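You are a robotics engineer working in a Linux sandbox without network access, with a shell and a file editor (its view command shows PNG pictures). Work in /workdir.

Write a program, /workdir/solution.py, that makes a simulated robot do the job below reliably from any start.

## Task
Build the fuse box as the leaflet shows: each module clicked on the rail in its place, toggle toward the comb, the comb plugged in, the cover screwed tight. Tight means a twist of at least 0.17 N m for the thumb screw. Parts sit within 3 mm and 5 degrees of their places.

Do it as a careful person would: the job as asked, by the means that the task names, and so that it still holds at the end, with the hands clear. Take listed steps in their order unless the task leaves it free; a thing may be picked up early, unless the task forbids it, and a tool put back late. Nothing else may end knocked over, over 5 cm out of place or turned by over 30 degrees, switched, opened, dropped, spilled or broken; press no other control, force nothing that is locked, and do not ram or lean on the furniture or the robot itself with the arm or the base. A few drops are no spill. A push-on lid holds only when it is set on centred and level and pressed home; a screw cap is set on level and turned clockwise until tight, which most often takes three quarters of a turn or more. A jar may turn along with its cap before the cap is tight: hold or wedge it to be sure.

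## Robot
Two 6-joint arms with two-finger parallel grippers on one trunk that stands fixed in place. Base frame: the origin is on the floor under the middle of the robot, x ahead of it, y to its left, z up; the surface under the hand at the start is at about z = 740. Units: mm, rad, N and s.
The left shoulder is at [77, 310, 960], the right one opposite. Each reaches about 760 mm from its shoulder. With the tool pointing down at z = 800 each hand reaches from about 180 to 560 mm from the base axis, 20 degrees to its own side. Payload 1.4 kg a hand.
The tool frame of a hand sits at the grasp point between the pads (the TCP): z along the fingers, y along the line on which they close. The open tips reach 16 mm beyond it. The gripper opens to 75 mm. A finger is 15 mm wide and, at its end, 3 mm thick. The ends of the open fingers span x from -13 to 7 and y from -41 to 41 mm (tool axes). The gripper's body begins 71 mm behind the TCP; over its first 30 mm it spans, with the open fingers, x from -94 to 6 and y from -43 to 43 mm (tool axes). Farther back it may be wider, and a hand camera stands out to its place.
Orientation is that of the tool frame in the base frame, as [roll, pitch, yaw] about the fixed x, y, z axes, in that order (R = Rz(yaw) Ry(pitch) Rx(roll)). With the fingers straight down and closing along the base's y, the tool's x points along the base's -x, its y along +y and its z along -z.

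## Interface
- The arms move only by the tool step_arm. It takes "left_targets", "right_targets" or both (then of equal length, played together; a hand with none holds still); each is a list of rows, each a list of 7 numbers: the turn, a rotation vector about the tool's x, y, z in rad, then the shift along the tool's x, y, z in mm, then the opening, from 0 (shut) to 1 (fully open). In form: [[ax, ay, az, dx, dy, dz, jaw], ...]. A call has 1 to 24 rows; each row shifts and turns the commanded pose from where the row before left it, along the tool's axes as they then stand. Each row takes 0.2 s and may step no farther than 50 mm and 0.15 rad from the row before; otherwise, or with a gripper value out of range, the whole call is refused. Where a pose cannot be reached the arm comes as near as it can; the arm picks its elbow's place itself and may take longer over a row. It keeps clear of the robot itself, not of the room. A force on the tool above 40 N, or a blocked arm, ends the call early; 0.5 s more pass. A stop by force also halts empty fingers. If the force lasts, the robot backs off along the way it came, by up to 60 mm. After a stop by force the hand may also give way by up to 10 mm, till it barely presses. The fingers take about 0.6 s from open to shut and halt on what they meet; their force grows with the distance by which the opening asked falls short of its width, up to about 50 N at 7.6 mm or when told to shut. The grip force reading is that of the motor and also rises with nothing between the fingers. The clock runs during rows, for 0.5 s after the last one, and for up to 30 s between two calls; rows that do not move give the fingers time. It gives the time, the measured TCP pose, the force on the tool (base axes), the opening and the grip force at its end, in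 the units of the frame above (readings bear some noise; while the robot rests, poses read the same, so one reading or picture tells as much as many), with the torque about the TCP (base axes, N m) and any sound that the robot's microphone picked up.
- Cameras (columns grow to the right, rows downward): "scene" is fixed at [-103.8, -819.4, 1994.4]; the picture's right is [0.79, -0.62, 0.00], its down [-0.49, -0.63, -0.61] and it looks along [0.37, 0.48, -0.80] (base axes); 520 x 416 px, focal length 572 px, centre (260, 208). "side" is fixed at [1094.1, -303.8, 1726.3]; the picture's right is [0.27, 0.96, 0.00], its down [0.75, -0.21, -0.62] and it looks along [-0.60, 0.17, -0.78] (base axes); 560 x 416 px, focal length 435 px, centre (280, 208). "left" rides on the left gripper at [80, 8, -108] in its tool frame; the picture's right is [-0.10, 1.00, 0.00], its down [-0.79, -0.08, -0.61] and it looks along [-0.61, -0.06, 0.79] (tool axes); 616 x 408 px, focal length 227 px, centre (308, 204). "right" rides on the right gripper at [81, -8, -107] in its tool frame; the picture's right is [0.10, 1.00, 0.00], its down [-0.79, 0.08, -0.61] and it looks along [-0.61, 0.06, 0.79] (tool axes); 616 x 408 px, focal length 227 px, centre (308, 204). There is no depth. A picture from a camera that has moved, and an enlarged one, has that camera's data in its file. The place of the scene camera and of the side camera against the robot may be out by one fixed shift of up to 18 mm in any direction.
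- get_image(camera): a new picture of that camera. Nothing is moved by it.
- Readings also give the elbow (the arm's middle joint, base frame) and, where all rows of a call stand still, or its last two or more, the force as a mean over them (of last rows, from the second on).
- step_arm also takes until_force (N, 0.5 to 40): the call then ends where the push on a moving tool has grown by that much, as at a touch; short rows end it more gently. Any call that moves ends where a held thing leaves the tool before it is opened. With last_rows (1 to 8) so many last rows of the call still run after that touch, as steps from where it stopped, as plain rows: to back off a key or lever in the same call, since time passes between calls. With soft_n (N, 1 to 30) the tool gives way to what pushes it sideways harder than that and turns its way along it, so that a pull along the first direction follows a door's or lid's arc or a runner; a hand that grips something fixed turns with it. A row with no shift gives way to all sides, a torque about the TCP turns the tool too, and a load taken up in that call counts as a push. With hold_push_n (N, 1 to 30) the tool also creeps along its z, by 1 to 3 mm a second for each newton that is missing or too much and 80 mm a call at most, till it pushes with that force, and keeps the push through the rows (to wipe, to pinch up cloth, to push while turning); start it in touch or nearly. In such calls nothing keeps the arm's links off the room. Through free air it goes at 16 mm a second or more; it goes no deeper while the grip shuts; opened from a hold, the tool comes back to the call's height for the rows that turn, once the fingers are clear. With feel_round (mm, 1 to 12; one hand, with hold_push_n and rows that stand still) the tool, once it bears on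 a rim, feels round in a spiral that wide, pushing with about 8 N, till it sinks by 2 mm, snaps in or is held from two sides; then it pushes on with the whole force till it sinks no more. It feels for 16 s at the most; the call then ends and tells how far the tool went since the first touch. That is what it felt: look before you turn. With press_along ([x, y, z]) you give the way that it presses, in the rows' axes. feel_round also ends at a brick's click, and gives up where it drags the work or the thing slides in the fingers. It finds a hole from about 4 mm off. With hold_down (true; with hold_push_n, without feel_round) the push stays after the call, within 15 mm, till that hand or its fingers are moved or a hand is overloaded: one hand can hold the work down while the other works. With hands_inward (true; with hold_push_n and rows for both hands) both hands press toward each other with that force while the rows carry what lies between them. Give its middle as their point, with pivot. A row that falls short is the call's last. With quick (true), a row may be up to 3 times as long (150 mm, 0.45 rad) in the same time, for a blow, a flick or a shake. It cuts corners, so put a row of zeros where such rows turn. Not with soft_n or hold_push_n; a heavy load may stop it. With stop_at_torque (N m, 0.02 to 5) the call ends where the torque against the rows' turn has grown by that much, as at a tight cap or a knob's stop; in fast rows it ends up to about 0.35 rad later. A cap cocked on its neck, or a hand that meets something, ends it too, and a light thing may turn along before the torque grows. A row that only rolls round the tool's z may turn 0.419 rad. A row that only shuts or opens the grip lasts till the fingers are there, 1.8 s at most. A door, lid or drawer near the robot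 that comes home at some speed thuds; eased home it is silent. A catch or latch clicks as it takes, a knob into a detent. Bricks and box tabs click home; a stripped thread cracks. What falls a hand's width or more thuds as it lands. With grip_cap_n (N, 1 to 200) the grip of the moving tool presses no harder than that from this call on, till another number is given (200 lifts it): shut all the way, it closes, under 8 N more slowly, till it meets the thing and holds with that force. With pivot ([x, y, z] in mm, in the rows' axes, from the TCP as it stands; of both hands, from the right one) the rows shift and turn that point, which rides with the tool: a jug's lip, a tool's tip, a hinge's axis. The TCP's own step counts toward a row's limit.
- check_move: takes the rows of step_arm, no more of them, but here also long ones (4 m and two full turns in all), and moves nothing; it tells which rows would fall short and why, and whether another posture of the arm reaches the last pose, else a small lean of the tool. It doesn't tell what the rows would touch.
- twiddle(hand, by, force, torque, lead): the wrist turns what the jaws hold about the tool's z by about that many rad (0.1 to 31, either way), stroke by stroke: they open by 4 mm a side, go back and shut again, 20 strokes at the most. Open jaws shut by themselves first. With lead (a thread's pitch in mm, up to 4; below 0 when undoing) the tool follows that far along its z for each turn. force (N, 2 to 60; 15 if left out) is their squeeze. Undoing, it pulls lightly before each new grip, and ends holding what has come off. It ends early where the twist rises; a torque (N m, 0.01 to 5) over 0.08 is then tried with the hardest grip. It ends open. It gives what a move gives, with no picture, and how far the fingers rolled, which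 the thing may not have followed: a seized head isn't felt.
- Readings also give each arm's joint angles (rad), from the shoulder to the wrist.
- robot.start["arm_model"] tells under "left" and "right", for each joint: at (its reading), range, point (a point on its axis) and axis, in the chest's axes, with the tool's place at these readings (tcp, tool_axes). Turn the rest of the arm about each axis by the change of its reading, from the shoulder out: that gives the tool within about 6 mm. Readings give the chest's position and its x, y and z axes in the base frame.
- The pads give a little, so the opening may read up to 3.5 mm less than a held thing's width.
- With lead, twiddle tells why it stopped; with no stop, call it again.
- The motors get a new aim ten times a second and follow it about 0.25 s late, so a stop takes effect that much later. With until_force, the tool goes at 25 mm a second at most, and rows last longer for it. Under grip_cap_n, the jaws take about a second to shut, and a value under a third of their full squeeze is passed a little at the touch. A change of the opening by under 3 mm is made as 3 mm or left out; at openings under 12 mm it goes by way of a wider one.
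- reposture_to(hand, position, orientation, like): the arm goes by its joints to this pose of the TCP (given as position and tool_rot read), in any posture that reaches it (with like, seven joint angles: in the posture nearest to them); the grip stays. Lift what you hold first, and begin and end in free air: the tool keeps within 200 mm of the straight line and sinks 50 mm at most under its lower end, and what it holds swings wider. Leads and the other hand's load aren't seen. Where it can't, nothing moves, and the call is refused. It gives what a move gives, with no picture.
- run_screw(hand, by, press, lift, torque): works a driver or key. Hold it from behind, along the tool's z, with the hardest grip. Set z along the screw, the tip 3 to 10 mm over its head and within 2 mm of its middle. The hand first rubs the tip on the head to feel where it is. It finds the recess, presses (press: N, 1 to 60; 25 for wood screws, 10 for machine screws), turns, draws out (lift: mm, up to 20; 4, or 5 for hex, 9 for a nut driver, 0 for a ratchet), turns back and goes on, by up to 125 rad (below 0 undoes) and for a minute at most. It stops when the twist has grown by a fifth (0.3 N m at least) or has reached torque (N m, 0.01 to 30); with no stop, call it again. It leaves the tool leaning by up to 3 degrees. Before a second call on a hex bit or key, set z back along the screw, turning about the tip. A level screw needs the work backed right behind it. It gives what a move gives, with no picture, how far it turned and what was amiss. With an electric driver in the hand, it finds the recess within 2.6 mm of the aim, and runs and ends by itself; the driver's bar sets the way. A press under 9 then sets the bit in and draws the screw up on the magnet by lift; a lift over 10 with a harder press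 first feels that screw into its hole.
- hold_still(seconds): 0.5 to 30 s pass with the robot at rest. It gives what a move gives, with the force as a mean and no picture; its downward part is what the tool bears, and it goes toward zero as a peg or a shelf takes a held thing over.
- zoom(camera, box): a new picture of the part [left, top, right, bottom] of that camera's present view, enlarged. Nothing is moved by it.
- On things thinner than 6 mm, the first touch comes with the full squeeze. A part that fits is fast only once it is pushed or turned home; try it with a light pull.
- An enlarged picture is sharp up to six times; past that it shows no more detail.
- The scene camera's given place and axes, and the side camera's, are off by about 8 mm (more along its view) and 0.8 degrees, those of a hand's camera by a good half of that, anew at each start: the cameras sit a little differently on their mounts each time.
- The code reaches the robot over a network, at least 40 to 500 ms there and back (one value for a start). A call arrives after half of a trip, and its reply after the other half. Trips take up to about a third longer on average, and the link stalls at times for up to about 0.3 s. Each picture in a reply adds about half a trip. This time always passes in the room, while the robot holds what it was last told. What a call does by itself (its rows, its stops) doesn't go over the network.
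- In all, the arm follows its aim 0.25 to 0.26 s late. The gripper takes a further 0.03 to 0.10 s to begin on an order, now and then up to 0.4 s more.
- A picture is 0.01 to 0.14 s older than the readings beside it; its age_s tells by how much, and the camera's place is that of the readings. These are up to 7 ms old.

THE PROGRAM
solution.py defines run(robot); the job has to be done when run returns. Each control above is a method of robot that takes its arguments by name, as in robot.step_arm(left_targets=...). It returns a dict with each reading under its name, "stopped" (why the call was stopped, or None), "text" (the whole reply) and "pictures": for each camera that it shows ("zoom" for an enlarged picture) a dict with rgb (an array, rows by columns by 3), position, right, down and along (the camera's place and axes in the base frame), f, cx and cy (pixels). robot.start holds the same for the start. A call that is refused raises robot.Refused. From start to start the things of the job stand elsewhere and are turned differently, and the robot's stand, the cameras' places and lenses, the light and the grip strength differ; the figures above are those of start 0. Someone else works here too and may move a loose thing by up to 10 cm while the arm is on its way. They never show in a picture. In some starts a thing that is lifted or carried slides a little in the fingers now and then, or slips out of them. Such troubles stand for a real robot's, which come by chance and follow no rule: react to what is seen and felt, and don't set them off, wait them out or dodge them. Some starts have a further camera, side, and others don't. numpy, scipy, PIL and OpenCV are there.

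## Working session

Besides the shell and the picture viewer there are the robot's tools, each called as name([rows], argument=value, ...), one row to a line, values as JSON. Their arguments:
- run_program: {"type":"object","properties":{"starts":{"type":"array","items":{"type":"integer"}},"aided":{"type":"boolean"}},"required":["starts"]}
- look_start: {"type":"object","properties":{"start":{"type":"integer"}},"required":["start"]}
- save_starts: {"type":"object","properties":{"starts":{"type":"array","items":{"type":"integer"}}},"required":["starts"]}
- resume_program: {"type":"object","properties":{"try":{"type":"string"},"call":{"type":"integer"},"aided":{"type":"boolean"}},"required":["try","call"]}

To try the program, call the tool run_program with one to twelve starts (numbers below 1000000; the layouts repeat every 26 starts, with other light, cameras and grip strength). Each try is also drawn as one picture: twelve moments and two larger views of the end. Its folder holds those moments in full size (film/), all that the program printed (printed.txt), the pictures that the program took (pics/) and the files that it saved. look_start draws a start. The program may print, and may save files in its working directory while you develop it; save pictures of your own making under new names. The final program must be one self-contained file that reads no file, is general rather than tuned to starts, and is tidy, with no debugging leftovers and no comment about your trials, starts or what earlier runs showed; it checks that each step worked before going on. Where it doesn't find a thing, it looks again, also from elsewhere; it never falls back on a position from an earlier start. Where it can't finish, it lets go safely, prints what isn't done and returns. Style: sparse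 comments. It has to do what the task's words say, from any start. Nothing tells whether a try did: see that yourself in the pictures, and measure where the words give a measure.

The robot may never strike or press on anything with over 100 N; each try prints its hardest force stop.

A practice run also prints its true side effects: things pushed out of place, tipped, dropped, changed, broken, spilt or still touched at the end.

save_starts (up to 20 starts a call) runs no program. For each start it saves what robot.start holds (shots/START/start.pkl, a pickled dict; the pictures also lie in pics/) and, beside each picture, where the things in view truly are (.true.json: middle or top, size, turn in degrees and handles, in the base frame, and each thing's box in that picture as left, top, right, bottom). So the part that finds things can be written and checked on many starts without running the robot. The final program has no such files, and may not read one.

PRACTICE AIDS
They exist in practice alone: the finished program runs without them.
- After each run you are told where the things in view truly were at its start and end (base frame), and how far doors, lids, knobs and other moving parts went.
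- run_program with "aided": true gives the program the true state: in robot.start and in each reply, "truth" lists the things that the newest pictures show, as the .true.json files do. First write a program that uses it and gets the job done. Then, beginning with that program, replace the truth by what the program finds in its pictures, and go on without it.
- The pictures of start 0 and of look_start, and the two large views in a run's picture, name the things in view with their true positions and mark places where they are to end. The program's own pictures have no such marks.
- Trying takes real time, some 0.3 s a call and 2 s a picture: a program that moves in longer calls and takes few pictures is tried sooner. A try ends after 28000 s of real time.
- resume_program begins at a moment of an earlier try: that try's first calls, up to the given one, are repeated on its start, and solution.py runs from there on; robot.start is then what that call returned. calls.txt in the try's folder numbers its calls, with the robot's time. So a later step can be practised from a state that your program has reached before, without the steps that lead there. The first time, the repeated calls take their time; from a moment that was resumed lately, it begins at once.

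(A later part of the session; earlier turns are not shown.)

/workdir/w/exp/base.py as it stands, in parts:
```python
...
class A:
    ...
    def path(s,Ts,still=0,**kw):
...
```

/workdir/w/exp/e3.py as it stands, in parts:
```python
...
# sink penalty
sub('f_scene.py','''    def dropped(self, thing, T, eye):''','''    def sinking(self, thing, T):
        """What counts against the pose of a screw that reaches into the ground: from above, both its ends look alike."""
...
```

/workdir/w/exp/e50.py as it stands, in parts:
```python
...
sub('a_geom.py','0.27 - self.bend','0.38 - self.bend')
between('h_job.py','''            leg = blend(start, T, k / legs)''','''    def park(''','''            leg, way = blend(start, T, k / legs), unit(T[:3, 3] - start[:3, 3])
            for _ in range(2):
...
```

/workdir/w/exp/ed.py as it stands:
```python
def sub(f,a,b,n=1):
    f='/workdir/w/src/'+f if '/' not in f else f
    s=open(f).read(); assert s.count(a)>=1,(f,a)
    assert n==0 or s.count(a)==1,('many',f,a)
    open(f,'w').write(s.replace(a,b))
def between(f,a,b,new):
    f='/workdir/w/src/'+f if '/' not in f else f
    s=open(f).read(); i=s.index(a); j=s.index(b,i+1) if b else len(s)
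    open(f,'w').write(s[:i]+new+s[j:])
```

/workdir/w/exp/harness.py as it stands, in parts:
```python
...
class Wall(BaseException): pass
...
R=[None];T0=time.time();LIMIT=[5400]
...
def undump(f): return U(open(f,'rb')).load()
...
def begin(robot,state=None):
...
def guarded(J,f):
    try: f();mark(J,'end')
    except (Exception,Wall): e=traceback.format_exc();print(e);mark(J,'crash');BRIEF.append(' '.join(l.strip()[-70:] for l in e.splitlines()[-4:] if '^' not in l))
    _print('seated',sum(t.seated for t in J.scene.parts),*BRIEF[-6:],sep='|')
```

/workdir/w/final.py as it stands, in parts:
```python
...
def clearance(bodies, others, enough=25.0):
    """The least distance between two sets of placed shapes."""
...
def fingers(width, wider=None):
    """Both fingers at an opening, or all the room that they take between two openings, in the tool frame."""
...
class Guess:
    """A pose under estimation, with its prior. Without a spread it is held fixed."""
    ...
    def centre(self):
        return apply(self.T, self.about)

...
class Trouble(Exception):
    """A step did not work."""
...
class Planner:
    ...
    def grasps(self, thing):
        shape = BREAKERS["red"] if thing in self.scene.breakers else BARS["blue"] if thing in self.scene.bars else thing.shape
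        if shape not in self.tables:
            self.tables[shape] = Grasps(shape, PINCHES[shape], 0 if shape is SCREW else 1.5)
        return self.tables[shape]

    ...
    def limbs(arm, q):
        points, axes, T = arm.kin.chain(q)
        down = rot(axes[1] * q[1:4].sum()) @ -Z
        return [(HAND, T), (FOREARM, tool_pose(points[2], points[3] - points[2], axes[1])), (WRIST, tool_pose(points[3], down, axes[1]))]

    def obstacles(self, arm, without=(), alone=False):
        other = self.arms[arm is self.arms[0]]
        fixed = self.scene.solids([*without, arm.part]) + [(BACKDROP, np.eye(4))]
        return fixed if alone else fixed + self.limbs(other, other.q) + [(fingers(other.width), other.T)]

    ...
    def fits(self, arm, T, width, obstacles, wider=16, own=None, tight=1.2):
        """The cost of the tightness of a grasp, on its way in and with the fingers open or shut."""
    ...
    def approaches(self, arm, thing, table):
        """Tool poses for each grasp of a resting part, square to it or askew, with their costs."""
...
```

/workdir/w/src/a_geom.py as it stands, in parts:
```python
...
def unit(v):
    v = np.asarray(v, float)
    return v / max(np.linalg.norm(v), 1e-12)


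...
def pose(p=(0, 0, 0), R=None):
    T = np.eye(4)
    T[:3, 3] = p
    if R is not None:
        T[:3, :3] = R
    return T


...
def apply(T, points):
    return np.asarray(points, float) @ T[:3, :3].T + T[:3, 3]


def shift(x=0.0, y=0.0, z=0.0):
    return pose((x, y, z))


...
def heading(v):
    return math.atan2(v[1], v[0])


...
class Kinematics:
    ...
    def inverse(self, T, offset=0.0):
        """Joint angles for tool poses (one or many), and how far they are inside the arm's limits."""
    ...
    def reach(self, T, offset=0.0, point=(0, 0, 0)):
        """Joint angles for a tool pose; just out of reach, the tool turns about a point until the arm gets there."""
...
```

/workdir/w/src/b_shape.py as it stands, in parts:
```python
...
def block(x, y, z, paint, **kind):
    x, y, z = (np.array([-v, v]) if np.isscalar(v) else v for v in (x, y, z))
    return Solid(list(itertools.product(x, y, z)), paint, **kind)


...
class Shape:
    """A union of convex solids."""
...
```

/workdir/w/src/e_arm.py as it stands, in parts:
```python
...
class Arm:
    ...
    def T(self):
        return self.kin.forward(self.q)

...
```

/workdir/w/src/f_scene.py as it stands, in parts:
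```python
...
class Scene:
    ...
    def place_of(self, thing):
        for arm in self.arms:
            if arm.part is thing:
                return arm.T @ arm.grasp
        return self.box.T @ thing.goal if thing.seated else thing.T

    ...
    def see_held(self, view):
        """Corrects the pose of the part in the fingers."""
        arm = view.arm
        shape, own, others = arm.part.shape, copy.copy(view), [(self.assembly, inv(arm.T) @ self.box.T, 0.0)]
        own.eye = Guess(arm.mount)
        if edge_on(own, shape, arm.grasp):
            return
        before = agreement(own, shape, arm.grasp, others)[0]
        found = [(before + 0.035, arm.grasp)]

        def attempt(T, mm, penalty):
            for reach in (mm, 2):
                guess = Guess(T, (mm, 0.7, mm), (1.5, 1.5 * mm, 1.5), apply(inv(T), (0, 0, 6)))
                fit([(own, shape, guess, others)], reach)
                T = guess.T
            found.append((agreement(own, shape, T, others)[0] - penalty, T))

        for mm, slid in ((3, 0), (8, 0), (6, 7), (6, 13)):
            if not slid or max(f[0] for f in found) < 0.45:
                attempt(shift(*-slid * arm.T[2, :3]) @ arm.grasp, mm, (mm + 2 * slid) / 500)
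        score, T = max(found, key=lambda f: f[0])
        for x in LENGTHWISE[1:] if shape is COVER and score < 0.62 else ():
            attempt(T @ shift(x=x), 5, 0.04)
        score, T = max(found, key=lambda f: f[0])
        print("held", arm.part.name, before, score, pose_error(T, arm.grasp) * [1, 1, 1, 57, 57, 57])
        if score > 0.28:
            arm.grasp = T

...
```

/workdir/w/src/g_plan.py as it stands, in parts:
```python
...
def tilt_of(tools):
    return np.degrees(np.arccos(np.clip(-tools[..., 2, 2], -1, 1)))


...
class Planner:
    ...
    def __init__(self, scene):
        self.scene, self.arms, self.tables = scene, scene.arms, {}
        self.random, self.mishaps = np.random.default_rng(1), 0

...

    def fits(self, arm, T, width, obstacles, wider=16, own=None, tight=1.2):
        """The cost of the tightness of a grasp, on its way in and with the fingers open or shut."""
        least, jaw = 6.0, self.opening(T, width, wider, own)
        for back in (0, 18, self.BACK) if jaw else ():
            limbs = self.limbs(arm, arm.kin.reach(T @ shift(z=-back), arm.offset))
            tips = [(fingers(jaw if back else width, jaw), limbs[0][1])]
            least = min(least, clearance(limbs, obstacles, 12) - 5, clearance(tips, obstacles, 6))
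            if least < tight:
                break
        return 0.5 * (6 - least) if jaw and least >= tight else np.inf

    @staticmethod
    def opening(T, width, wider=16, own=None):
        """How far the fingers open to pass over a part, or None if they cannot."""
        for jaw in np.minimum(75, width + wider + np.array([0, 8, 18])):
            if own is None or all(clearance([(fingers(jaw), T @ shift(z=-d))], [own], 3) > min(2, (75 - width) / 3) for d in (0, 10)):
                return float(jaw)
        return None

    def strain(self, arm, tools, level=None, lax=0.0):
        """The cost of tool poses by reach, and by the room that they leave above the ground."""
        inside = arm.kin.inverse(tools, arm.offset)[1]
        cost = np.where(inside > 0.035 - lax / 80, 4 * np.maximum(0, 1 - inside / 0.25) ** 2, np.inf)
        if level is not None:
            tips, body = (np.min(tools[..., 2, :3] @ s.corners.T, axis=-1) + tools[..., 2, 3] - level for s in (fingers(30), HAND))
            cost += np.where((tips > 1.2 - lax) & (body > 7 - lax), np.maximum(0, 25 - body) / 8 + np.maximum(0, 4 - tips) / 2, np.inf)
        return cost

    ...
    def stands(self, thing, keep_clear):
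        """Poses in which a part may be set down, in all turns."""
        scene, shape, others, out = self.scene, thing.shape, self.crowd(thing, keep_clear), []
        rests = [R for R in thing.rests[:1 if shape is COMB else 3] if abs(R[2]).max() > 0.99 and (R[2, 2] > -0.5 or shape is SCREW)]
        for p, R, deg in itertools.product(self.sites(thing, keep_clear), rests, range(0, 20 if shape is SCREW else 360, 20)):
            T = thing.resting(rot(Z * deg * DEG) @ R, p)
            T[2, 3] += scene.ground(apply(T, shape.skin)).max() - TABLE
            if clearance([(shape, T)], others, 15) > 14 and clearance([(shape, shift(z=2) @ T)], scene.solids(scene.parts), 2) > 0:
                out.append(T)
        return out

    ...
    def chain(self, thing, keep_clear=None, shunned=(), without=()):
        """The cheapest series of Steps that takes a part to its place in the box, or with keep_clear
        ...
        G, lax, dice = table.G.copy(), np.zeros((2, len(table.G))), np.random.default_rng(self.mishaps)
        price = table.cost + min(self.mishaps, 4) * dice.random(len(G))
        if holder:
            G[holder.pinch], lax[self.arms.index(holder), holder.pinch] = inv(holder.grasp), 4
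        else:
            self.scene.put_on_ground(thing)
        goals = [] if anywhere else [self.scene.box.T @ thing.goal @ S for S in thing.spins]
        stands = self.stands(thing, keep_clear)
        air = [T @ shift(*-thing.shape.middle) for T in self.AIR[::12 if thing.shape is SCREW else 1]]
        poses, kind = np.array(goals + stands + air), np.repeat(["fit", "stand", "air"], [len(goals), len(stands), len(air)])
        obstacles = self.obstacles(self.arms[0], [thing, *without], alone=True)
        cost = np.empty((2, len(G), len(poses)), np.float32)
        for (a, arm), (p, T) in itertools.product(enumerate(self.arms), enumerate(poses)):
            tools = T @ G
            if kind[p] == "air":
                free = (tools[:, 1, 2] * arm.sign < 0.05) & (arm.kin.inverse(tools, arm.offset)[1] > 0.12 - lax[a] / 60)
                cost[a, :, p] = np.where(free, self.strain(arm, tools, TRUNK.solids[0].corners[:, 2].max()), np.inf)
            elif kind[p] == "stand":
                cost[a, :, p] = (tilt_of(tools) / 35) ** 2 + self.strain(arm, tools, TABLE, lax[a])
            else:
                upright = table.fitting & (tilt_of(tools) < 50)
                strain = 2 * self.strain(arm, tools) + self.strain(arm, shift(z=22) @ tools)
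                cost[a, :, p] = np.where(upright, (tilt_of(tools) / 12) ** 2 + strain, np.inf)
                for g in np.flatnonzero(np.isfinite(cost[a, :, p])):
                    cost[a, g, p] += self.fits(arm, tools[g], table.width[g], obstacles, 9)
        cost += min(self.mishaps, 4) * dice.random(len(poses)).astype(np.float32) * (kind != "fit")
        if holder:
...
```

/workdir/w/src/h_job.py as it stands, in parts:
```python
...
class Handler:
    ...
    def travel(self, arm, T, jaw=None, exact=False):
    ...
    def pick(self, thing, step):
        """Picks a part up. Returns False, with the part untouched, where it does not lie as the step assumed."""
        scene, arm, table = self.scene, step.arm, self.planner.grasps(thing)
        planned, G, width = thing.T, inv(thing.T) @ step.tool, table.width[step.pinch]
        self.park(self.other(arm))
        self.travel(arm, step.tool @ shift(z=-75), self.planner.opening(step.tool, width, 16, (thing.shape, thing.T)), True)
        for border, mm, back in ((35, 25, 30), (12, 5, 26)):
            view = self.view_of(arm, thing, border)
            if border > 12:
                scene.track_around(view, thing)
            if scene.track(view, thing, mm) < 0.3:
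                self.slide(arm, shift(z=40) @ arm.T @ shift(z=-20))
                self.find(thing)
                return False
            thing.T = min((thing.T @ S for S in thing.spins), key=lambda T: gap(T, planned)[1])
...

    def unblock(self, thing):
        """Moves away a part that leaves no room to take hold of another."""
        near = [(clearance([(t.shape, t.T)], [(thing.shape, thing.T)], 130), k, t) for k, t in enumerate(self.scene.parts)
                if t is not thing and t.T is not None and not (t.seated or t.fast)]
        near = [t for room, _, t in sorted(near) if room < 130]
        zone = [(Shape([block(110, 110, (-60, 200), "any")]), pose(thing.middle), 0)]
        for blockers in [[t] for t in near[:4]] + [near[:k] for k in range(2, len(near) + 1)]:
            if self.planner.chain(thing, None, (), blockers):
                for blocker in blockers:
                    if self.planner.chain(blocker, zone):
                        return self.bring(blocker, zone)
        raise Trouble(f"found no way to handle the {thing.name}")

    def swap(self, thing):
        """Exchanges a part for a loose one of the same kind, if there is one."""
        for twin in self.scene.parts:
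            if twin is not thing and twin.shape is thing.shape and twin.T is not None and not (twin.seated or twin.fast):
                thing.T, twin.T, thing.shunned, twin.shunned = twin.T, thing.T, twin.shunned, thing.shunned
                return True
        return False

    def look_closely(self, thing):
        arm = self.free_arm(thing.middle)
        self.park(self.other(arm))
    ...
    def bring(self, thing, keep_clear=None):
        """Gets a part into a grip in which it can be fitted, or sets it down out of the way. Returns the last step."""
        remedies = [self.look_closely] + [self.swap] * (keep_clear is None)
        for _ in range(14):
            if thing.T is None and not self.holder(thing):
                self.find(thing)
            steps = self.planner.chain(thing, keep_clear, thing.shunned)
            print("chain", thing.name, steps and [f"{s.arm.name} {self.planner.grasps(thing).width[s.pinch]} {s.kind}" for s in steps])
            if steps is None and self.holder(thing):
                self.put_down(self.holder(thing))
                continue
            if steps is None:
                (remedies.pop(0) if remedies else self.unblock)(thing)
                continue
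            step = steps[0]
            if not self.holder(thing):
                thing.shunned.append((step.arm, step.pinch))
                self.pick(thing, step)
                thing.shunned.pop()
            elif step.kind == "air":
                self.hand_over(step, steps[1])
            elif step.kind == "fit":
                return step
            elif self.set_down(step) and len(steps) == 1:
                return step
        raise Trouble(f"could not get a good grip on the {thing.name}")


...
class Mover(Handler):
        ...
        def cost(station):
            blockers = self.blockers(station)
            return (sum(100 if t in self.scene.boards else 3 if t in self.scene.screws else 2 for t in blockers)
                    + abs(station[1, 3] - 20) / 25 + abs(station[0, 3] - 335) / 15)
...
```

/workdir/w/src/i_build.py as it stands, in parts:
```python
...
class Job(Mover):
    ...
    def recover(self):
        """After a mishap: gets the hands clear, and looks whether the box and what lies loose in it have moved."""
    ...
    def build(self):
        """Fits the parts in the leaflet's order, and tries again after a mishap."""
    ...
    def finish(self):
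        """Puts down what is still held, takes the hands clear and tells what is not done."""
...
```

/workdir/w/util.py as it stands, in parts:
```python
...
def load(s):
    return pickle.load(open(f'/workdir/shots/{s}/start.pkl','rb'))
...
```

```bash
cd /workdir/w/exp; cat > e51.py <<'E'
from ed import *
sub('g_plan.py','range(0, 20 if shape is SCREW else 360, 20)','range(0, 360, 20)')
sub('g_plan.py','self.AIR[::12 if thing.shape is SCREW else 1]','self.AIR')
sub('g_plan.py','''                cost[a, :, p] = (tilt_of(tools) / 35) ** 2 + self.strain(arm, tools, TABLE, lax[a])''',
'''                shaky = 10 * (thing.shape is SCREW and T[2, 2] > -0.5)
                cost[a, :, p] = shaky + (tilt_of(tools) / 35) ** 2 + self.strain(arm, tools, TABLE, lax[a])''')
E
python e51.py; export OMP_NUM_THREADS=1; (timeout 560 python p4.py 1 24 > a.log &  timeout 560 python p4.py 2 24 > b.log; wait); cat a.log b.log
```

```text
0 tip [455. 505.] Lw24t0>f0 5.2s | f f
1 tip [ 465. -191.] Rw24t0>f0 5.3s | f f
0 knob [444. 538.] Lw24t15>a76 Rw24t85>f15 4.2s | af af
1 knob [495. 467.] Lw24t15>a76 Rw24t90>f0 4.9s | af af
0 lie [309. 358.] Lw24t15>a62 Rw24t65>f15 3.9s | af af
1 lie [ 439. -253.] Rw24t15>a66 Lw24t66>f15 4.9s | af af
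0 tip [519. 469.] Lw24t0>f0 4.2s | f f
1 tip [ 527. -360.] Rw24t0>f0 4.9s | f f
0 knob [422. 411.] Lw24t15>a76 Rw24t85>f15 4.3s | af af
1 knob [353. 295.] Lw24t15>a76 Rw24t90>f0 4.8s | af af
0 lie [ 294. -332.] Rw24t35k6>f45 4.0s | sf f
1 lie [617. 212.] Lw4t19k16>a50 Rw24t55>f0 5.1s | af af
0 tip [ 460. -393.] Rw24t15>f15 4.2s | sf f
1 tip [640. 140.] Lw24t30>f30 5.3s | f f
0 knob [ 507. -133.] Rw24t15>a75 Lw24t90>f0 4.2s | af af
1 knob [ 612. -541.] Rw4t34k2>a85 Lw24t90>f0 5.2s | af af
0 lie [ 301. -311.] Rw24t15>a66 Lw24t66>f15 4.2s | af af
1 lie [ 351. -476.] Rw24t45>a49 Lw24t85>f15 5.0s | af af
0 tip [313. 506.] Lw24t0>f0 4.2s | f f
1 tip [632. 332.] Lw24t27>f15 5.1s | f f
0 knob [ 356. -237.] Rw24t15>a76 Lw24t90>f0 3.9s | af af
1 knob [ 258. -468.] Rw24t15>a76 Lw24t90>f0 4.6s | af af
0 lie [635. 284.] Lw24t45>a49 Rw24t85>f15 3.9s | af NONE
1 lie [503. 130.] Lw24t30>a75 Rw24t65>f15 4.6s | af af
360
0 tip [ 355. -226.] Rw24t15>f15 5.1s | f f
1 tip [ 523. -121.] Rw24t0>f0 5.3s | f f
0 knob [ 293. -443.] Rw24t15>a76 Lw24t90>f0 4.2s | af af
1 knob [425. 439.] Lw24t15>a76 Rw24t90>f0 5.0s | af af
0 lie [531. -49.] Lw24t45>a49 Rw24t85>f15 4.0s | af af
1 lie [258. 373.] Lw24t15>s15 Lw4t0>a50 Rw24t55>f0 5.0s | saf saf
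0 tip [453. 521.] Lw24t0>f0 4.2s | f f
1 tip [254. 367.] Lw24t0>f0 5.0s | f f
0 knob [ 253. -394.] Rw24t15>a76 Lw24t90>f0 4.3s | af af
1 knob [475. 303.] Lw4t0>a90 Rw24t90>f0 4.9s | af af
0 lie [ 496. -464.] Rw24t45>a49 Lw24t85>f15 4.1s | af saf
1 lie [640. 118.] Lw24t45k12>a49 Rw24t85>f15 5.3s | af af
0 tip [251. 456.] Lw24t0>f0 4.3s | f f
1 tip [ 506. -157.] Rw24t0>f0 5.3s | f f
0 knob [534. 267.] Lw4t0>a90 Rw24t85>f15 4.2s | af af
1 knob [521.  -8.] Rw24t15>a76 Lw24t90>f0 5.2s | af af
0 lie [566. 255.] Lw24t15>a62 Rw24t65>f15 4.2s | af af
1 lie [445. 439.] Lw24t45>a49 Rw24t85>f15 5.0s | saf af
0 tip [ 639. -173.] Rw24t30>f30 4.2s | f f
1 tip [489. 548.] Lw24t0>f0 5.0s | f f
0 knob [ 285. -391.] Rw24t15>a76 Lw24t90>f0 3.8s | af af
1 knob [626. 132.] Lw4t27k2>a85 Rw24t90>f0 4.5s | af af
0 lie [357. 262.] Lw24t15>a62 Rw24t65>f15 3.9s | af af
1 lie [ 259. -199.] Rw24t28k3>a78 Lw24t66>f15 4.7s | af af
360
```

```bash
cd /workdir/w/exp; cat > e52.py <<'E'
from ed import *
sub('f_scene.py','''                guess = Guess(T, (mm, 0.7, mm), (1.5, 1.5 * mm, 1.5), apply(inv(T), (0, 0, 6)))
''','''                guess = Guess(T, (mm, 0.7, mm), (1.5, 1.5 * mm, 1.5), apply(inv(T), (0, 0, 6)))
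                if shape is SCREW:  # too little of it shows to tell its distance
                    ray = unit(guess.centre() - arm.mount[:3, 3])
                    guess.weight[:3, :3] += np.outer(ray, ray) / 0.25 ** 2
''')
sub('f_scene.py','''            if not slid or max(f[0] for f in found) < 0.45:''','''            if mm == 3 or max(f[0] for f in found) < (0.3 if shape is SCREW else 0.45 if slid else 1.0):''')
E
python e52.py; cat > d23.py <<'E'
from p1 import *
import harness as H
class F: start=pickle.load(open('/workdir/shots/0/start.pkl','rb'))
H.R[0]=None
J,n=H.undump('/workdir/runs/044_start23/state176.pkl')
S,P=J.scene,J.planner;P.tables={}
for a in S.arms: a.kin.low[2]=max(a.kin.low[2],0.38-a.kin.bend)
th=S.bars[0];tb=P.grasps(th);obs=P.obstacles(S.arms[0],[th],alone=True)
print(th.middle,th.T[:3,:3].round(2),[(round(clearance([(th.shape,shift(z=1)@th.T)],[(t.shape,S.place_of(t))],90)),t.name[:9]) for t in S.things if t is not th and clearance([(th.shape,th.T)],[(t.shape,S.place_of(t))],90)<90])
for t in S.things: print(t.name,t.middle if t.T is not None else None)
for arm in S.arms:
    print(arm.offset*1000)
    tools,c=P.approaches(arm,th,tb);idx=np.argwhere(np.isfinite(c));idx=idx[np.argsort(c[tuple(idx.T)])]
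    ok=[];reasons=collections.Counter()
    for g,v in idx[:900]:
        f=P.fits(arm,tools[g,v],tb.width[g],obs,own=(th.shape,th.T))
        if np.isfinite(f): ok.append(f'w{tb.width[g]:.0f}t{tilt_of(tools[g,v]):.0f}c{c[g,v]+f:.0f}')
        else:
            L=P.limbs(arm,arm.kin.reach(tools[g,v],arm.offset))
            hit=[t.name for t in S.things if t is not th and (clearance(L,[(t.shape,S.place_of(t))],12)<6.2 or clearance([(fingers(tb.width[g],tb.width[g]+16),tools[g,v])],[(t.shape,S.place_of(t))],3)<1.2)]
            reasons[tuple(sorted(set(hit)))]+=1
    print(' ',arm.name,len(idx),len(ok),ok[:8],reasons.most_common(3))
E
python d23.py; cp /workdir/shots/23/pics/*scene.png /workdir/w/o.png 2>/dev/null; ls /workdir/shots/23 /workdir/shots/23/pics
```

```text
[659.  561.4 746.3] [[-0.8 -0.  -0.6]
 [-0.6 -0.   0.8]
 [-0.   1.   0. ]] [(8, 'breaker b')]
box [342.9  28.3 784.8]
breaker board [529.5 419.6 749. ]
cover board [ 525.8 -313.8  754. ]
blue bar [659.  561.4 746.3]
green bar [488.3 284.8 750.7]
earth leakage module [483.  592.6 758.6]
orange breaker [432.7 349.3 791.2]
blue breaker [435.9 494.3 791.3]
blue breaker [549.6 395.3 793.5]
yellow breaker [434.8 446.  791.5]
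yellow breaker [548.8 347.  792.4]
red breaker [433.1 396.9 792.5]
comb [ 299.2 -269.5  752.2]
cover [ 481.  -429.   787.1]
thumb screw [ 305.3 -172.6  755.1]
thumb screw [ 504.7 -174.8  766.5]
[-27.6  -0.6   0.4 -25.1  -1.7 -45.1]
  left 32 0 [] [(('blue breaker', 'breaker board'), 15), (('breaker board',), 9), (('blue breaker', 'breaker board', 'yellow breaker'), 3)]
[-18.4  15.2 -13.2  45.3 -16.   82.3]
  right 0 0 [] []
/workdir/shots/23:
pics
start.pkl

/workdir/shots/23/pics:
000_left.json
000_left.png
000_left.true.json
000_right.json
000_right.png
000_right.true.json
000_scene.json
000_scene.png
000_scene.true.json
000_side.json
000_side.png
000_side.true.json
```

```bash
cd /workdir/w/exp; cat >> d23.py <<'E'
arm=S.arms[0];tools,c=P.approaches(arm,th,tb);idx=np.argwhere(np.isfinite(c));idx=idx[np.argsort(c[tuple(idx.T)])]
B=[(S.boards[0].shape,S.boards[0].T)];K=[(t.shape,t.T) for t in S.breakers]
print('board',S.boards[0].T[:3,3],heading(S.boards[0].T[:3,0])/DEG)
for g,v in idx:
    T=tools[g,v];w=tb.width[g];L=P.limbs(arm,arm.kin.reach(T,arm.offset));L2=P.limbs(arm,arm.kin.reach(T@shift(z=-45),arm.offset))
    print(f'w{w:.0f} p{tb.point[g]} t{tilt_of(T):.0f} c{c[g,v]:.1f} in{arm.kin.inverse(T,arm.offset)[1]:.2f}',np.round([clearance([(fingers(w,w+16),T)],B,30),clearance([(fingers(w,w+8),T)],B,30),clearance(L,B,30),clearance(L,K,30),clearance(L2,K,30)]),T[:3,2].round(2)*100)
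E
python d23.py | tail -34; cat /workdir/shots/23/pics/000_scene.true.json | python -c "
import json,sys
for t in json.load(sys.stdin):
    if 'bar' in t['name'] and 'comb' not in t['name'] or 'board' in t['name']: print(t)"
```

```text
  right 0 0 [] []
board [529.5 419.6 740. ] -91.3032958565604
w28 p[ 0  0 14] t46 c3.8 in0.29 [ 5.  8. -3. 10.  7.] [ 59.  40. -70.]
w28 p[24  0 14] t46 c3.9 in0.53 [ -2.  -0.  -4.   5. -10.] [ 59.  40. -70.]
w28 p[24  0 14] t36 c4.6 in0.16 [-0.  2. 14.  5. 10.] [ 50.  32. -80.]
w28 p[24  0 14] t42 c7.5 in0.42 [-1.  1.  2.  5. -4.] [ 57.  35. -74.]
w28 p[ 0  0 14] t42 c7.8 in0.16 [ 7.  9.  2. 12.  4.] [ 57.  35. -74.]
w28 p[24  0 14] t34 c11.9 in0.04 [ 1.  3. 18.  6.  9.] [ 49.  27. -83.]
w28 p[24  0 14] t41 c12.8 in0.40 [ 1.  2.  5.  1. -1.] [ 58.  31. -75.]
w28 p[ 0  0 14] t41 c13.7 in0.12 [ 9. 10.  3. 13.  4.] [ 58.  31. -75.]
w28 p[24  0 14] t37 c19.4 in0.18 [-1.  1. 15. -1. -0.] [ 55.  23. -80.]
w28 p[24  0 14] t43 c20.6 in0.44 [ -2.   0.   8.  -8. -14.] [ 62.  26. -74.]
w28 p[ 0  0 14] t43 c20.7 in0.19 [ 6.  9.  3.  9. -1.] [ 62.  26. -74.]
w28 p[ 0  0 14] t46 c21.0 in0.32 [ 6.  9. -3.  8. -8.] [ 66.  27. -70.]
w28 p[24  0 14] t46 c21.1 in0.55 [ -3.  -0.   0.  -9. -14.] [ 66.  27. -70.]
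w28 p[24  0 14] t46 c21.1 in0.43 [ -0.   1.  -3.  -8. -13.] [ 50.  51. -70.]
w28 p[ 0  0 14] t46 c21.3 in0.18 [ 6.  8. -3.  6. -6.] [ 50.  51. -70.]
w28 p[24  0 14] t36 c21.6 in0.07 [ 0.  2. 14.  1. -5.] [ 43.  40. -81.]
w28 p[24  0 14] t42 c21.7 in0.37 [ 0.  2.  3. -2. -4.] [ 51.  43. -75.]
w28 p[24  0 14] t42 c21.8 in0.40 [ -2.   0.   8.  -7. -12.] [ 61.  26. -75.]
w28 p[ 0  0 14] t42 c22.6 in0.13 [ 6.  9.  5. 10.  2.] [ 61.  26. -75.]
w28 p[24  0 14] t35 c22.7 in0.05 [-1.  1. 19.  4.  6.] [ 52.  22. -82.]
w28 p[ 0  0 14] t42 c23.4 in0.08 [ 9. 10.  5. 12. -4.] [ 51.  43. -75.]
w28 p[24  0 14] t43 c24.1 in0.44 [ -2.  -0.   8.  -7. -14.] [ 62.  27. -74.]
w28 p[ 0  0 14] t43 c24.2 in0.19 [ 6.  9.  3.  9. -1.] [ 62.  27. -74.]
w28 p[24  0 14] t35 c24.5 in0.05 [-1.  1. 18.  4.  5.] [ 52.  23. -82.]
w28 p[24  0 14] t36 c25.0 in0.12 [-1.  1. 16.  2.  3.] [ 53.  24. -81.]
w28 p[24  0 14] t36 c38.5 in0.15 [-1.  1. 18. -1.  1.] [ 58.  12. -81.]
w28 p[24  0 14] t42 c39.2 in0.42 [ -3.   0.   7.  -7. -16.] [ 66.  15. -74.]
w28 p[ 0  0 14] t46 c39.6 in0.27 [ 8. 11.  1.  7. -4.] [ 70.  11. -70.]
w28 p[ 0  0 14] t42 c39.7 in0.15 [ 8. 10.  8.  8. -1.] [ 66.  15. -74.]
w28 p[24  0 14] t46 c39.7 in0.51 [ -2.   1.   0.  -9. -13.] [ 70.  11. -70.]
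w28 p[24  0 14] t46 c39.7 in0.26 [  1.   2.   0.  -8. -19.] [ 37.  61. -70.]
w28 p[24  0 14] t34 c41.2 in0.05 [-2.  0. 22.  5.  7.] [ 54.  16. -83.]Traceback (most recent call last):
  File "<string>", line 4, in <module>
    if 'bar' in t['name'] and 'comb' not in t['name'] or 'board' in t['name']: print(t)
                ~^^^^^^^^
TypeError: string indices must be integers, not 'str'
```

```bash
cd /workdir/w/exp; cat > e53.py <<'E'
from ed import *
sub('g_plan.py','self.random, self.mishaps = np.random.default_rng(1), 0','self.random, self.mishaps, self.bold = np.random.default_rng(1), 0, False')
between('g_plan.py','    def fits(self','    def strain(','''    def fits(self, arm, T, width, obstacles, wider=16, own=None, tight=1.2):
        """The cost of the tightness of a grasp, on its way in and with the fingers open or shut."""
        least, jaw = 6.0, self.opening(T, width, wider, own)
        spare, tight = (2.5, tight - 0.9) if self.bold else (5, tight)
        for back in (0, 18, self.BACK) if jaw else ():
            limbs = self.limbs(arm, arm.kin.reach(T @ shift(z=-back), arm.offset))
            tips = [(fingers(jaw if back else width, jaw), limbs[0][1])]
            least = min(least, clearance(limbs, obstacles, 12) - spare, clearance(tips, obstacles, 6))
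            if least < tight:
                break
        return 0.5 * (6 - least) if jaw and least >= tight else np.inf

    def opening(self, T, width, wider=16, own=None):
        """How far the fingers open to pass over a part, or None if they cannot."""
        for jaw in np.minimum(75, width + (min(wider, 10) if self.bold else wider) + np.array([0, 8, 18])):
            if own is None or all(clearance([(fingers(jaw), T @ shift(z=-d))], [own], 3) > min(2, (75 - width) / 3) for d in (0, 10)):
                return float(jaw)
        return None

''')
sub('h_job.py','''        self.travel(arm, step.tool @ shift(z=-75), self.planner.opening(step.tool, width, 16, (thing.shape, thing.T)), True)
''','''        obstacles = self.planner.obstacles(arm)
        before = max((shift(z=up) @ step.tool @ shift(z=up - 75) for up in (0, 15, 30)),
                     key=lambda T: clearance(self.planner.limbs(arm, arm.kin.reach(T, arm.offset)), obstacles, 10))
        self.travel(arm, before, self.planner.opening(step.tool, width, 16, (thing.shape, thing.T)), True)
''')
between('h_job.py','    def unblock(','    def swap(','''    def unblock(self, thing):
        """Moves away a part that leaves no room to take hold of another. Returns whether there was one."""
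        planner = self.planner
        blockers = [t for t in self.scene.parts if t is not thing and t.T is not None and not (t.seated or t.fast)]
        far = {t: clearance([(t.shape, t.T)], [(thing.shape, thing.T)], 280) for t in blockers}
        blockers = sorted((t for t in blockers if far[t] < 280), key=far.get)
        steps = planner.chain(thing, without=blockers)
        if steps is None:
            return False
        for spared in blockers[::-1]:
            fewer = [t for t in blockers if t is not spared]
            blockers, steps = (fewer, other) if (other := planner.chain(thing, without=fewer)) else (blockers, steps)
        arm, tool = steps[0].arm, steps[0].tool
        hand = [body for back in (0, 75) for body in planner.limbs(arm, arm.kin.reach(tool @ shift(z=-back), arm.offset))]
        zone = [(shape, T, 0) for shape, T in hand + [(Shape([block(110, 110, (-60, 200), "any")]), pose(thing.middle))]]
        for blocker in blockers:
            if planner.chain(blocker, zone):
                print("unblock", blocker.name, [t.name for t in blockers])
                self.bring(blocker, zone)
                return True
        return False

''')
sub('h_job.py','''            if steps is None:
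                (remedies.pop(0) if remedies else self.unblock)(thing)
                continue
''','''            if steps is None:
                if remedies:
                    remedies.pop(0)(thing)
                elif not self.unblock(thing):
                    if self.planner.bold:
                        raise Trouble(f"found no way to handle the {thing.name}")
                    self.planner.bold = True
                continue
''')
sub('h_job.py','''                self.pick(thing, step)
                thing.shunned.pop()
''','''                if self.pick(thing, step):
                    self.planner.bold = False
                thing.shunned.pop()
''')
E
python e53.py; grep -n "def clearance" -A22 ../src/b_shape.py; python --version
cat > /workdir/solution.py <<'E'
import sys;sys.path[:0]=['/workdir/w/exp']
from harness import *
def run(robot):
    t=robot.start['t']
    J=begin(robot,'044_start23/state176' if t<1000 else '044_start25/state1993')
    for a in J.arms: a.kin.low[2]=max(a.kin.low[2],0.38-a.kin.bend)
    def go():
        J.recover()
        if t<1000:
            f=Job.install
            def g(s,th):
                if th is s.scene.module: raise Wall('enough')
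                f(s,th)
            Job.install=g
        J.build();J.finish()
    guarded(J,go)
E
```

```text
148:def clearance(bodies, others, enough=25.0):
149-    """The least distance between two sets of placed shapes."""
150-    least = enough
151-    for (shape, T, *_), (other, U, *_) in itertools.product(bodies, others):
152-        M = inv(U) @ T
153-        middle = apply(M, shape.middle)
154-        if np.linalg.norm(middle - np.clip(middle, other.low, other.high)) < shape.radius + least:
155-            least = min(other.distance(apply(M, shape.skin), least).min(), shape.distance(apply(inv(M), other.skin), least).min())
156-    return least
Python 3.13.15
```

resume_program(try="044_start23", call=176)

```text
start 23: the program ran to its end; ended at 634 s after 222 calls; force stops 0; side effects: none; picture: runs/045_start23/film.png
truly, at the start (base frame, mm): fuse box middle [598.0, 48.0, 785.0], turned -96.0 degrees; neutral bar middle [655.0, 573.0, 746.0], turned -158.0 degrees; earth bar middle [481.0, 294.0, 754.0], turned -36.0 degrees; busbar comb middle [425.0, -104.0, 756.0], turned -82.0 degrees; fuse box cover middle [492.0, -415.0, 785.0], turned 155.0 degrees; earth leakage module middle [470.0, 601.0, 758.0], turned 167.0 degrees; rail breaker middle [425.0, 358.0, 792.0], turned -90.0 degrees; rail breaker middle [425.0, 502.0, 792.0], turned -90.0 degrees; rail breaker middle [542.0, 406.0, 792.0], turned -90.0 degrees; rail breaker middle [542.0, 358.0, 792.0], turned -90.0 degrees; rail breaker middle [425.0, 454.0, 792.0], turned -90.0 degrees; rail breaker middle [425.0, 406.0, 792.0], turned -90.0 degrees; thumb screw middle [312.0, -162.0, 755.0], turned 141.0 degrees; thumb screw middle [509.0, -161.0, 767.0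], turned 98.0 degrees; breaker board middle [520.0, 430.0, 749.0], turned -90.0 degrees; cover board middle [535.0, -302.0, 754.0], turned -94.0 degrees
truly, at the end (base frame, mm): fuse box middle [345.0, 37.0, 785.0], turned -89.0 degrees; neutral bar middle [402.0, 84.0, 776.0], turned -89.0 degrees; earth bar middle [404.0, -8.0, 776.0], turned -89.0 degrees; busbar comb middle [306.0, -259.0, 749.0], turned 81.0 degrees; fuse box cover middle [492.0, -415.0, 785.0], turned 155.0 degrees; earth leakage module middle [294.0, 275.0, 758.0], turned 82.0 degrees; rail breaker middle [425.0, 358.0, 792.0], turned -90.0 degrees; rail breaker middle [291.0, 423.0, 780.0], turned 101.0 degrees; rail breaker middle [542.0, 406.0, 792.0], turned -90.0 degrees; rail breaker middle [542.0, 358.0, 792.0], turned -90.0 degrees; rail breaker middle [425.0, 454.0, 792.0], turned -90.0 degrees; rail breaker middle [425.0, 406.0, 792.0], turned -90.0 degrees; thumb screw middle [312.0, -162.0, 755.0], turned 141.0 degrees; thumb screw middle [509.0, -161.0, 767.0], turned 98.0 degrees; cover board middle [535.0, -302.0, 754.0], turned -94.0 degrees; fuse box leaflet middle [839.0, 121.0, 873.0], turned -92.0 degrees
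seated|2|File "solution.py", line 12, in g if th is s.scene.module: raise Wall('enough') harness.Wall: enough
```

```bash
cd /workdir/runs; cut -c1-170 045_start23/log.txt | head -75
```

```text
[176] resume gap left 0.42 29.9
[176] resume gap right 1.2 25.8
[176] == STATE trouble t 275.6 cpu 0.57 wall 183.51
[183] box left 0.57 off [ 1.3  1.7  0.4 -3.7  3.1  1.8]
[183] chain blue bar None
[186] around breaker board 0.49 170 0.2 [ 0.9 -2.   0. ]
[186] track blue bar 0.5 [ 1.2 -1.9 -0.6] z 739.4
[186] chain blue bar None
[186] chain blue bar None
[186] unblock earth leakage module ['earth leakage module', 'blue breaker']
[186] chain earth leakage module ['left 44.8 stand']
[189] around breaker board 0.57 253 0.04 [ 2.6 -0.8 -5.2]
[189] track earth leakage module 0.67 [-1.   0.1  0.1] z 740.3
[191] track earth leakage module 0.66 [-0.5  1.   0. ] z 740.2
[196] at grasp [ 0.8  0.  -0.4  0.1 -0.   0.1]
[197] closed earth leakage module 44.5 of 44.8
[200] held earth leakage module 0.4 0.48 [ 0.4  0.7  0.3 -0.2  0.8 -0.6]
[200] chain earth leakage module ['left 44.8 stand']
[204] held earth leakage module 0.41 0.45 [0. 0. 0. 0. 0. 0.]
[210] set down earth leakage module [ 1.5 -0.4 -0.5 -0.2 -0.3 -0. ]
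[216] track earth leakage module 0.57 [ 0.4  0.9 -0.5] z 739.3
[216] chain blue bar None
[216] unblock blue breaker ['blue breaker']
[216] chain blue breaker ['left 44.8 stand']
[220] around breaker board 0.52 210 0.08 [-5.1  1.9  0.2]
[220] around yellow breaker 0.65 279 0.2 [-1.3 -0.5  0.6]
[220] track blue breaker 0.64 [-1.  -0.1 -0.3] z 751.9
[222] track blue breaker 0.63 [0.7 0.2 0.1] z 751.9
[226] at grasp [ 0.1 -0.2 -0.7 -0.2  0.3 -0. ]
[227] closed blue breaker 44.4 of 44.8
[230] held blue breaker 0.5 0.56 [ 0.4  0.2  0.1 -0.1  0.4  0. ]
[230] chain blue breaker ['left 44.8 stand']
[234] held blue breaker 0.5 0.53 [0. 0. 0. 0. 0. 0.]
[238] set down blue breaker [ 0.  -0.2 -0.5  0.  -0.2 -0.1]
[244] track blue breaker 0.58 [-1.   0.3 -0.1] z 739.9
[244] chain blue bar ['left 28.0 air', 'right 11.9 stand', 'left 11.9 fit']
[248] around breaker board 0.55 238 0.48 [0.9 0.3 0.6]
[248] track blue bar 0.61 [-0.8  0.8 -0.1] z 740.0
[250] track blue bar 0.65 [-0.9  0.9  0.8] z 740.8
[256] at grasp [ 0.   0.1 -1.6 -0.2 -0.1  0.1]
[257] closed blue bar 27.4 of 28.0
[260] held blue bar 0.09 0.7 [-1.2  0.1  0.1 -0.2 -0.7  1.1]
[260] chain blue bar ['left 28.0 air', 'right 11.9 stand', 'left 11.9 fit']
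[263] held blue bar 0.66 0.7 [-0.2  0.1  0.2 -0.3 -0.  -0.5]
[267] offered 0.49 0.43 0.35 0.69 [-1.8 -1.9 -0.8  0.4  0.1  0.5] [-0.1 -0.2 -0.  -0.   0.2  0.2]
[270] offered 0.52 0.49 0.27 0.71 [-0.5 -0.1  1.2  0.3  0.1  0.1] [-0.   0.1 -0.   0.  -0.  -0. ]
[277] closed blue bar 11.2 of 11.9
[283] held blue bar 0.51 0.57 [-1.4  0.2  1.7 -0.2 -0.5  0.3]
[285] chain blue bar ['right 11.9 stand', 'left 11.9 fit']
[289] held blue bar 0.62 0.66 [ 0.7  0.1  0.1  0.2  1.2 -0.8]
[295] set down blue bar [-2.  -2.4  0.4 -0.5  0.7 -0.2]
[301] track blue bar 0.76 [ 0.3 -1.7  1.9] z 741.6
[301] chain blue bar ['left 11.9 fit']
[307] track blue bar 0.73 [ 3.3 -1.3 -1.3] z 739.0
[309] track blue bar 0.72 [-0.9 -1.5  0. ] z 738.9
[315] at grasp [-0.  -0.4 -0.5 -0.8  0.4  0.1]
[316] closed blue bar 11.1 of 11.9
[319] held blue bar 0.35 0.73 [-0.7 -0.2 -0.8  0.4  0.1  0.3]
[319] chain blue bar ['left 11.9 fit']
[323] held blue bar 0.54 0.58 [0. 0. 0. 0. 0. 0.]
[324] box left 0.68 off [ 0.1 -1.1  0.2 -2.6  5.  -3.7]
[325] held blue bar 0.55 0.59 [0. 0. 0. 0. 0. 0.]
[331] box left 0.69 off [ 0.3 -1.1  0.8 -2.7 -2.6 -1.7]
[332] held blue bar 0.53 0.56 [0. 0. 0. 0. 0. 0.]
[332] aligned 8.2 [ 0.6  0.  -0.6  0.3  0.1  0.4]
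[333]   dip [0. 0. 0.] [-0.5  0.8  5.2  0.6  0.4  0.4] [-7.3  4.5  1.7]
[334]   feed 2.73 [-1.1 -0.1  1.9 -0.   0.2 -0. ] [ 7.3 -5.6 -2.4]
[335]   feed 0.23 [-0.2  0.5  0.1  0.1 -0.  -0. ] [-1.4  0.6  3.8]
[336]   feed -2.27 [-0.2  0.5 -0.4  0.2  0.  -0. ] [-8.5  4.6  2.8]
[337]   feed -4.77 [-0.5  0.7 -0.6  0.2  0.  -0. ] [-0.9  1.   5.7]
[338]   press 5 [-0.6 -0.  -0.6] [ 0.2 -0.7 11.6]
[339]   press 10 [-0.9  0.3 -1.5] [ 2.9 -2.6 17.6]
[346] box left 0.61 off [-0.5 -0.1 -0.  -1.3  5.7  0.3]
[347] inspect blue bar 0.51 [ 0.2 -0.2  0.  -0.2  0.9  0.1]
[347] == STATE blue bar t 573.7 cpu 40.82 wall 479.24
```

resume_program(try="044_start25", call=1993)

```text
start 25: the program ran to its end; ended at 4271 s after 203 calls; force stops 0; side effects: none; picture: runs/046_start25/film.png
truly, at the start (base frame, mm): fuse box middle [670.0, -70.0, 785.0], turned -90.0 degrees; neutral bar middle [476.0, 135.0, 754.0], turned 166.0 degrees; earth bar middle [676.0, 168.0, 754.0], turned -99.0 degrees; busbar comb middle [476.0, -182.0, 749.0], turned -163.0 degrees; fuse box cover middle [630.0, -458.0, 788.0], turned -176.0 degrees; earth leakage module middle [359.0, 239.0, 758.0], turned 71.0 degrees; rail breaker middle [482.0, 274.0, 792.0], turned -90.0 degrees; rail breaker middle [482.0, 418.0, 792.0], turned -90.0 degrees; rail breaker middle [599.0, 323.0, 792.0], turned -90.0 degrees; rail breaker middle [599.0, 275.0, 792.0], turned -90.0 degrees; rail breaker middle [482.0, 370.0, 792.0], turned -90.0 degrees; rail breaker middle [482.0, 322.0, 792.0], turned -90.0 degrees; thumb screw middle [474.0, -59.0, 755.0], turned 133.0 degrees; thumb screw middle [502.0, -302.0, 764.0], turned 155.0 degrees; cover board middle [596.0, -411.0, 754.0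], turned -87.0 degrees; breaker board middle [577.0, 347.0, 749.0], turned -90.0 degrees
truly, at the end (base frame, mm): fuse box middle [343.0, -46.0, 785.0], turned -91.0 degrees; neutral bar middle [402.0, -1.0, 776.0], turned 89.0 degrees; earth bar middle [400.0, -93.0, 776.0], turned 89.0 degrees; busbar comb middle [295.0, -53.0, 817.0], turned -91.0 degrees; fuse box cover middle [343.0, -45.0, 813.0], turned -91.0 degrees; earth leakage module middle [332.0, 8.0, 803.0], turned -91.0 degrees; rail breaker middle [331.0, -18.0, 803.0], turned -91.0 degrees; rail breaker middle [331.0, -36.0, 803.0], turned -91.0 degrees; rail breaker middle [331.0, -54.0, 803.0], turned -91.0 degrees; rail breaker middle [330.0, -90.0, 803.0], turned -91.0 degrees; rail breaker middle [330.0, -72.0, 803.0], turned -92.0 degrees; rail breaker middle [329.0, -108.0, 803.0], turned -91.0 degrees; thumb screw middle [345.0, 64.0, 833.0], turned -101.0 degrees; thumb screw middle [340.0, -156.0, 833.0], turned -142.0 degrees
seated|13
```

```bash
cd /workdir/runs; cut -c1-150 046_start25/log.txt | grep -v "stroke\|firm" | head -70; cd /workdir/w; cp -r src src_bak5; python3 build.py; wc final.py
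```

```text
[1993] resume gap left 6.13 41.6
[1994] resume gap right 0.08 10.5
[1994] == STATE trouble t 3770.6 cpu 2.57 wall 3498.8
[2002] box left 0.49 off [ 1.6 -0.5  2.3 -9.3 -7.6 -0.6]
[2002] chain thumb screw ['right 4.4 air', 'left 24.4 fit']
[2007] held thumb screw 0.66 0.7 [0. 0. 0. 0. 0. 0.]
[2012] offered 0.34 0.52 0.56 0.68 [ 0.4  0.7 -0.9 -0.3  1.  -1. ] [-0.1 -0.4 -0.   0.6  0.2 -1.3]
[2015] offered 0.37 0.43 0.53 0.63 [-1.8 -0.3  0.5  0.7 -2.  -1.1] [-0.1 -0.2  0.   0.7 -1.8 -0.5]
[2020] closed thumb screw 23.4 of 24.4
[2026] held thumb screw 0.52 0.56 [ 0.9  0.2  0.1 -0.6  2.5  0.1]
[2028] chain thumb screw ['left 24.4 fit']
[2032] held thumb screw 0.63 0.67 [0. 0. 0. 0. 0. 0.]
[2033] box left 0.52 off [ -1.6  -3.1  -0.7 -20.    6.9   0.3]
[2034] held thumb screw 0.62 0.65 [0. 0. 0. 0. 0. 0.]
[2041] box left 0.49 off [ -1.3  -2.8  -0.9 -15.1  -0.   -1.6]
[2042] held thumb screw 0.61 0.65 [0. 0. 0. 0. 0. 0.]
[2042] aligned 14.0 [ 0.8  0.7  0.1 -1.1  0.7 -0. ]
[2045] box left 0.48 off [ -0.3  -1.9  -0.6 -13.6   2.6   0.6]
[2046] held thumb screw 0.6 0.64 [0. 0. 0. 0. 0. 0.]
[2046] aligned 14.0 [-0.8 -0.5 -0.5 -0.7  0.4 -0. ]
[2048] box left 0.49 off [ -0.4  -1.7  -1.7 -15.8   2.    1.9]
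[2049] held thumb screw 0.6 0.63 [0. 0. 0. 0. 0. 0.]
[2049] aligned 14.0 [ 0.3 -0.3 -0.2 -0.6  0.2 -0. ]
[2050]   dip [0. 0. 0.] [ 0.9 -0.9 16.8 -0.8 -0.  -0. ] [-0.2 -0.9  2.2]
[2051]   feed 14.34 [ 2.3 -2.2 21.5 -0.6 -0.8  0.1] [-9.  11.8 -1.5]
[2052]   press 3 [ 3.3  0.5 14.2] [-6.9  9.   1.6]
[2053]   press 6 [ 3.5  0.8 13.5] [-1.6  3.3  6.7]
[2055] box left 0.46 off [ 0.2 -0.4 -0.6 -5.  -0.3  0.8]
[2056] held thumb screw 0.6 0.63 [0. 0. 0. 0. 0. 0.]
[2056]   stuck [ 2.7  0.3 14.   0.6 -0.9  0. ]
[2058] box left 0.47 off [ -0.1  -1.6  -0.3 -10.2  -1.9  -0.1]
[2059] held thumb screw 0.62 0.65 [0. 0. 0. 0. 0. 0.]
[2059] aligned 14.0 [ 0.2  0.7 -1.4  0.2  0.2 -0. ]
[2060]   dip [0. 0. 0.] [ 0.3  0.7 13.1  0.2  0.2 -0. ] [-9.8 10.2 -1.1]
[2061]   feed 10.56 [ 0.2  0.1 10.6 -0.   0.2 -0. ] [  9.9 -12.6   1.4]
[2062]   feed 8.06 [ 0.3 -0.1 10.4 -0.2  0.1 -0. ] [  9.3 -12.1   1.5]
[2063]   feed 5.56 [ 0.4 -0.2 10.3 -0.2  0.  -0. ] [ 1.2 -1.5  5.3]
[2064]   feed 3.06 [ 0.5 -0.3  6.  -0.3  0.  -0. ] [ 0.6 -0.4  2. ]
[2065]   feed 0.56 [-0.1 -0.2  5.1 -0.3  0.2 -0. ] [ 3.5 -2.1  5.3]
[2066]   feed -1.94 [-0.  -0.4  4.7 -0.3  0.2  0. ] [ 4.8 -5.2  7. ]
[2067]   press 4 [-0.5 -0.5  3.5] [-1.5  1.4  9.1]
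[2079] box right 0.48 off [ -0.6  -1.   -1.8 -12.4   8.2   1.1]
[2080] inspect thumb screw 0.68 [-0.2 -0.6  3.6 -0.   1.   0.4]
[2189] box right 0.49 off [-2.3  1.7 -1.1  8.  10.7  6.7]
[2190] inspect thumb screw 0.63 [-0.4 -0.6  0.6 -0.   1.2  0.2]
[2190] == STATE thumb screw t 4257.6 cpu 16.62 wall 4245.7
[2196] The fuse box is built.
[2196] == STATE end t 4271.3 cpu 16.71 wall 4252.74
2827 lines; longest 174
  2826  17799 143398 final.py
```

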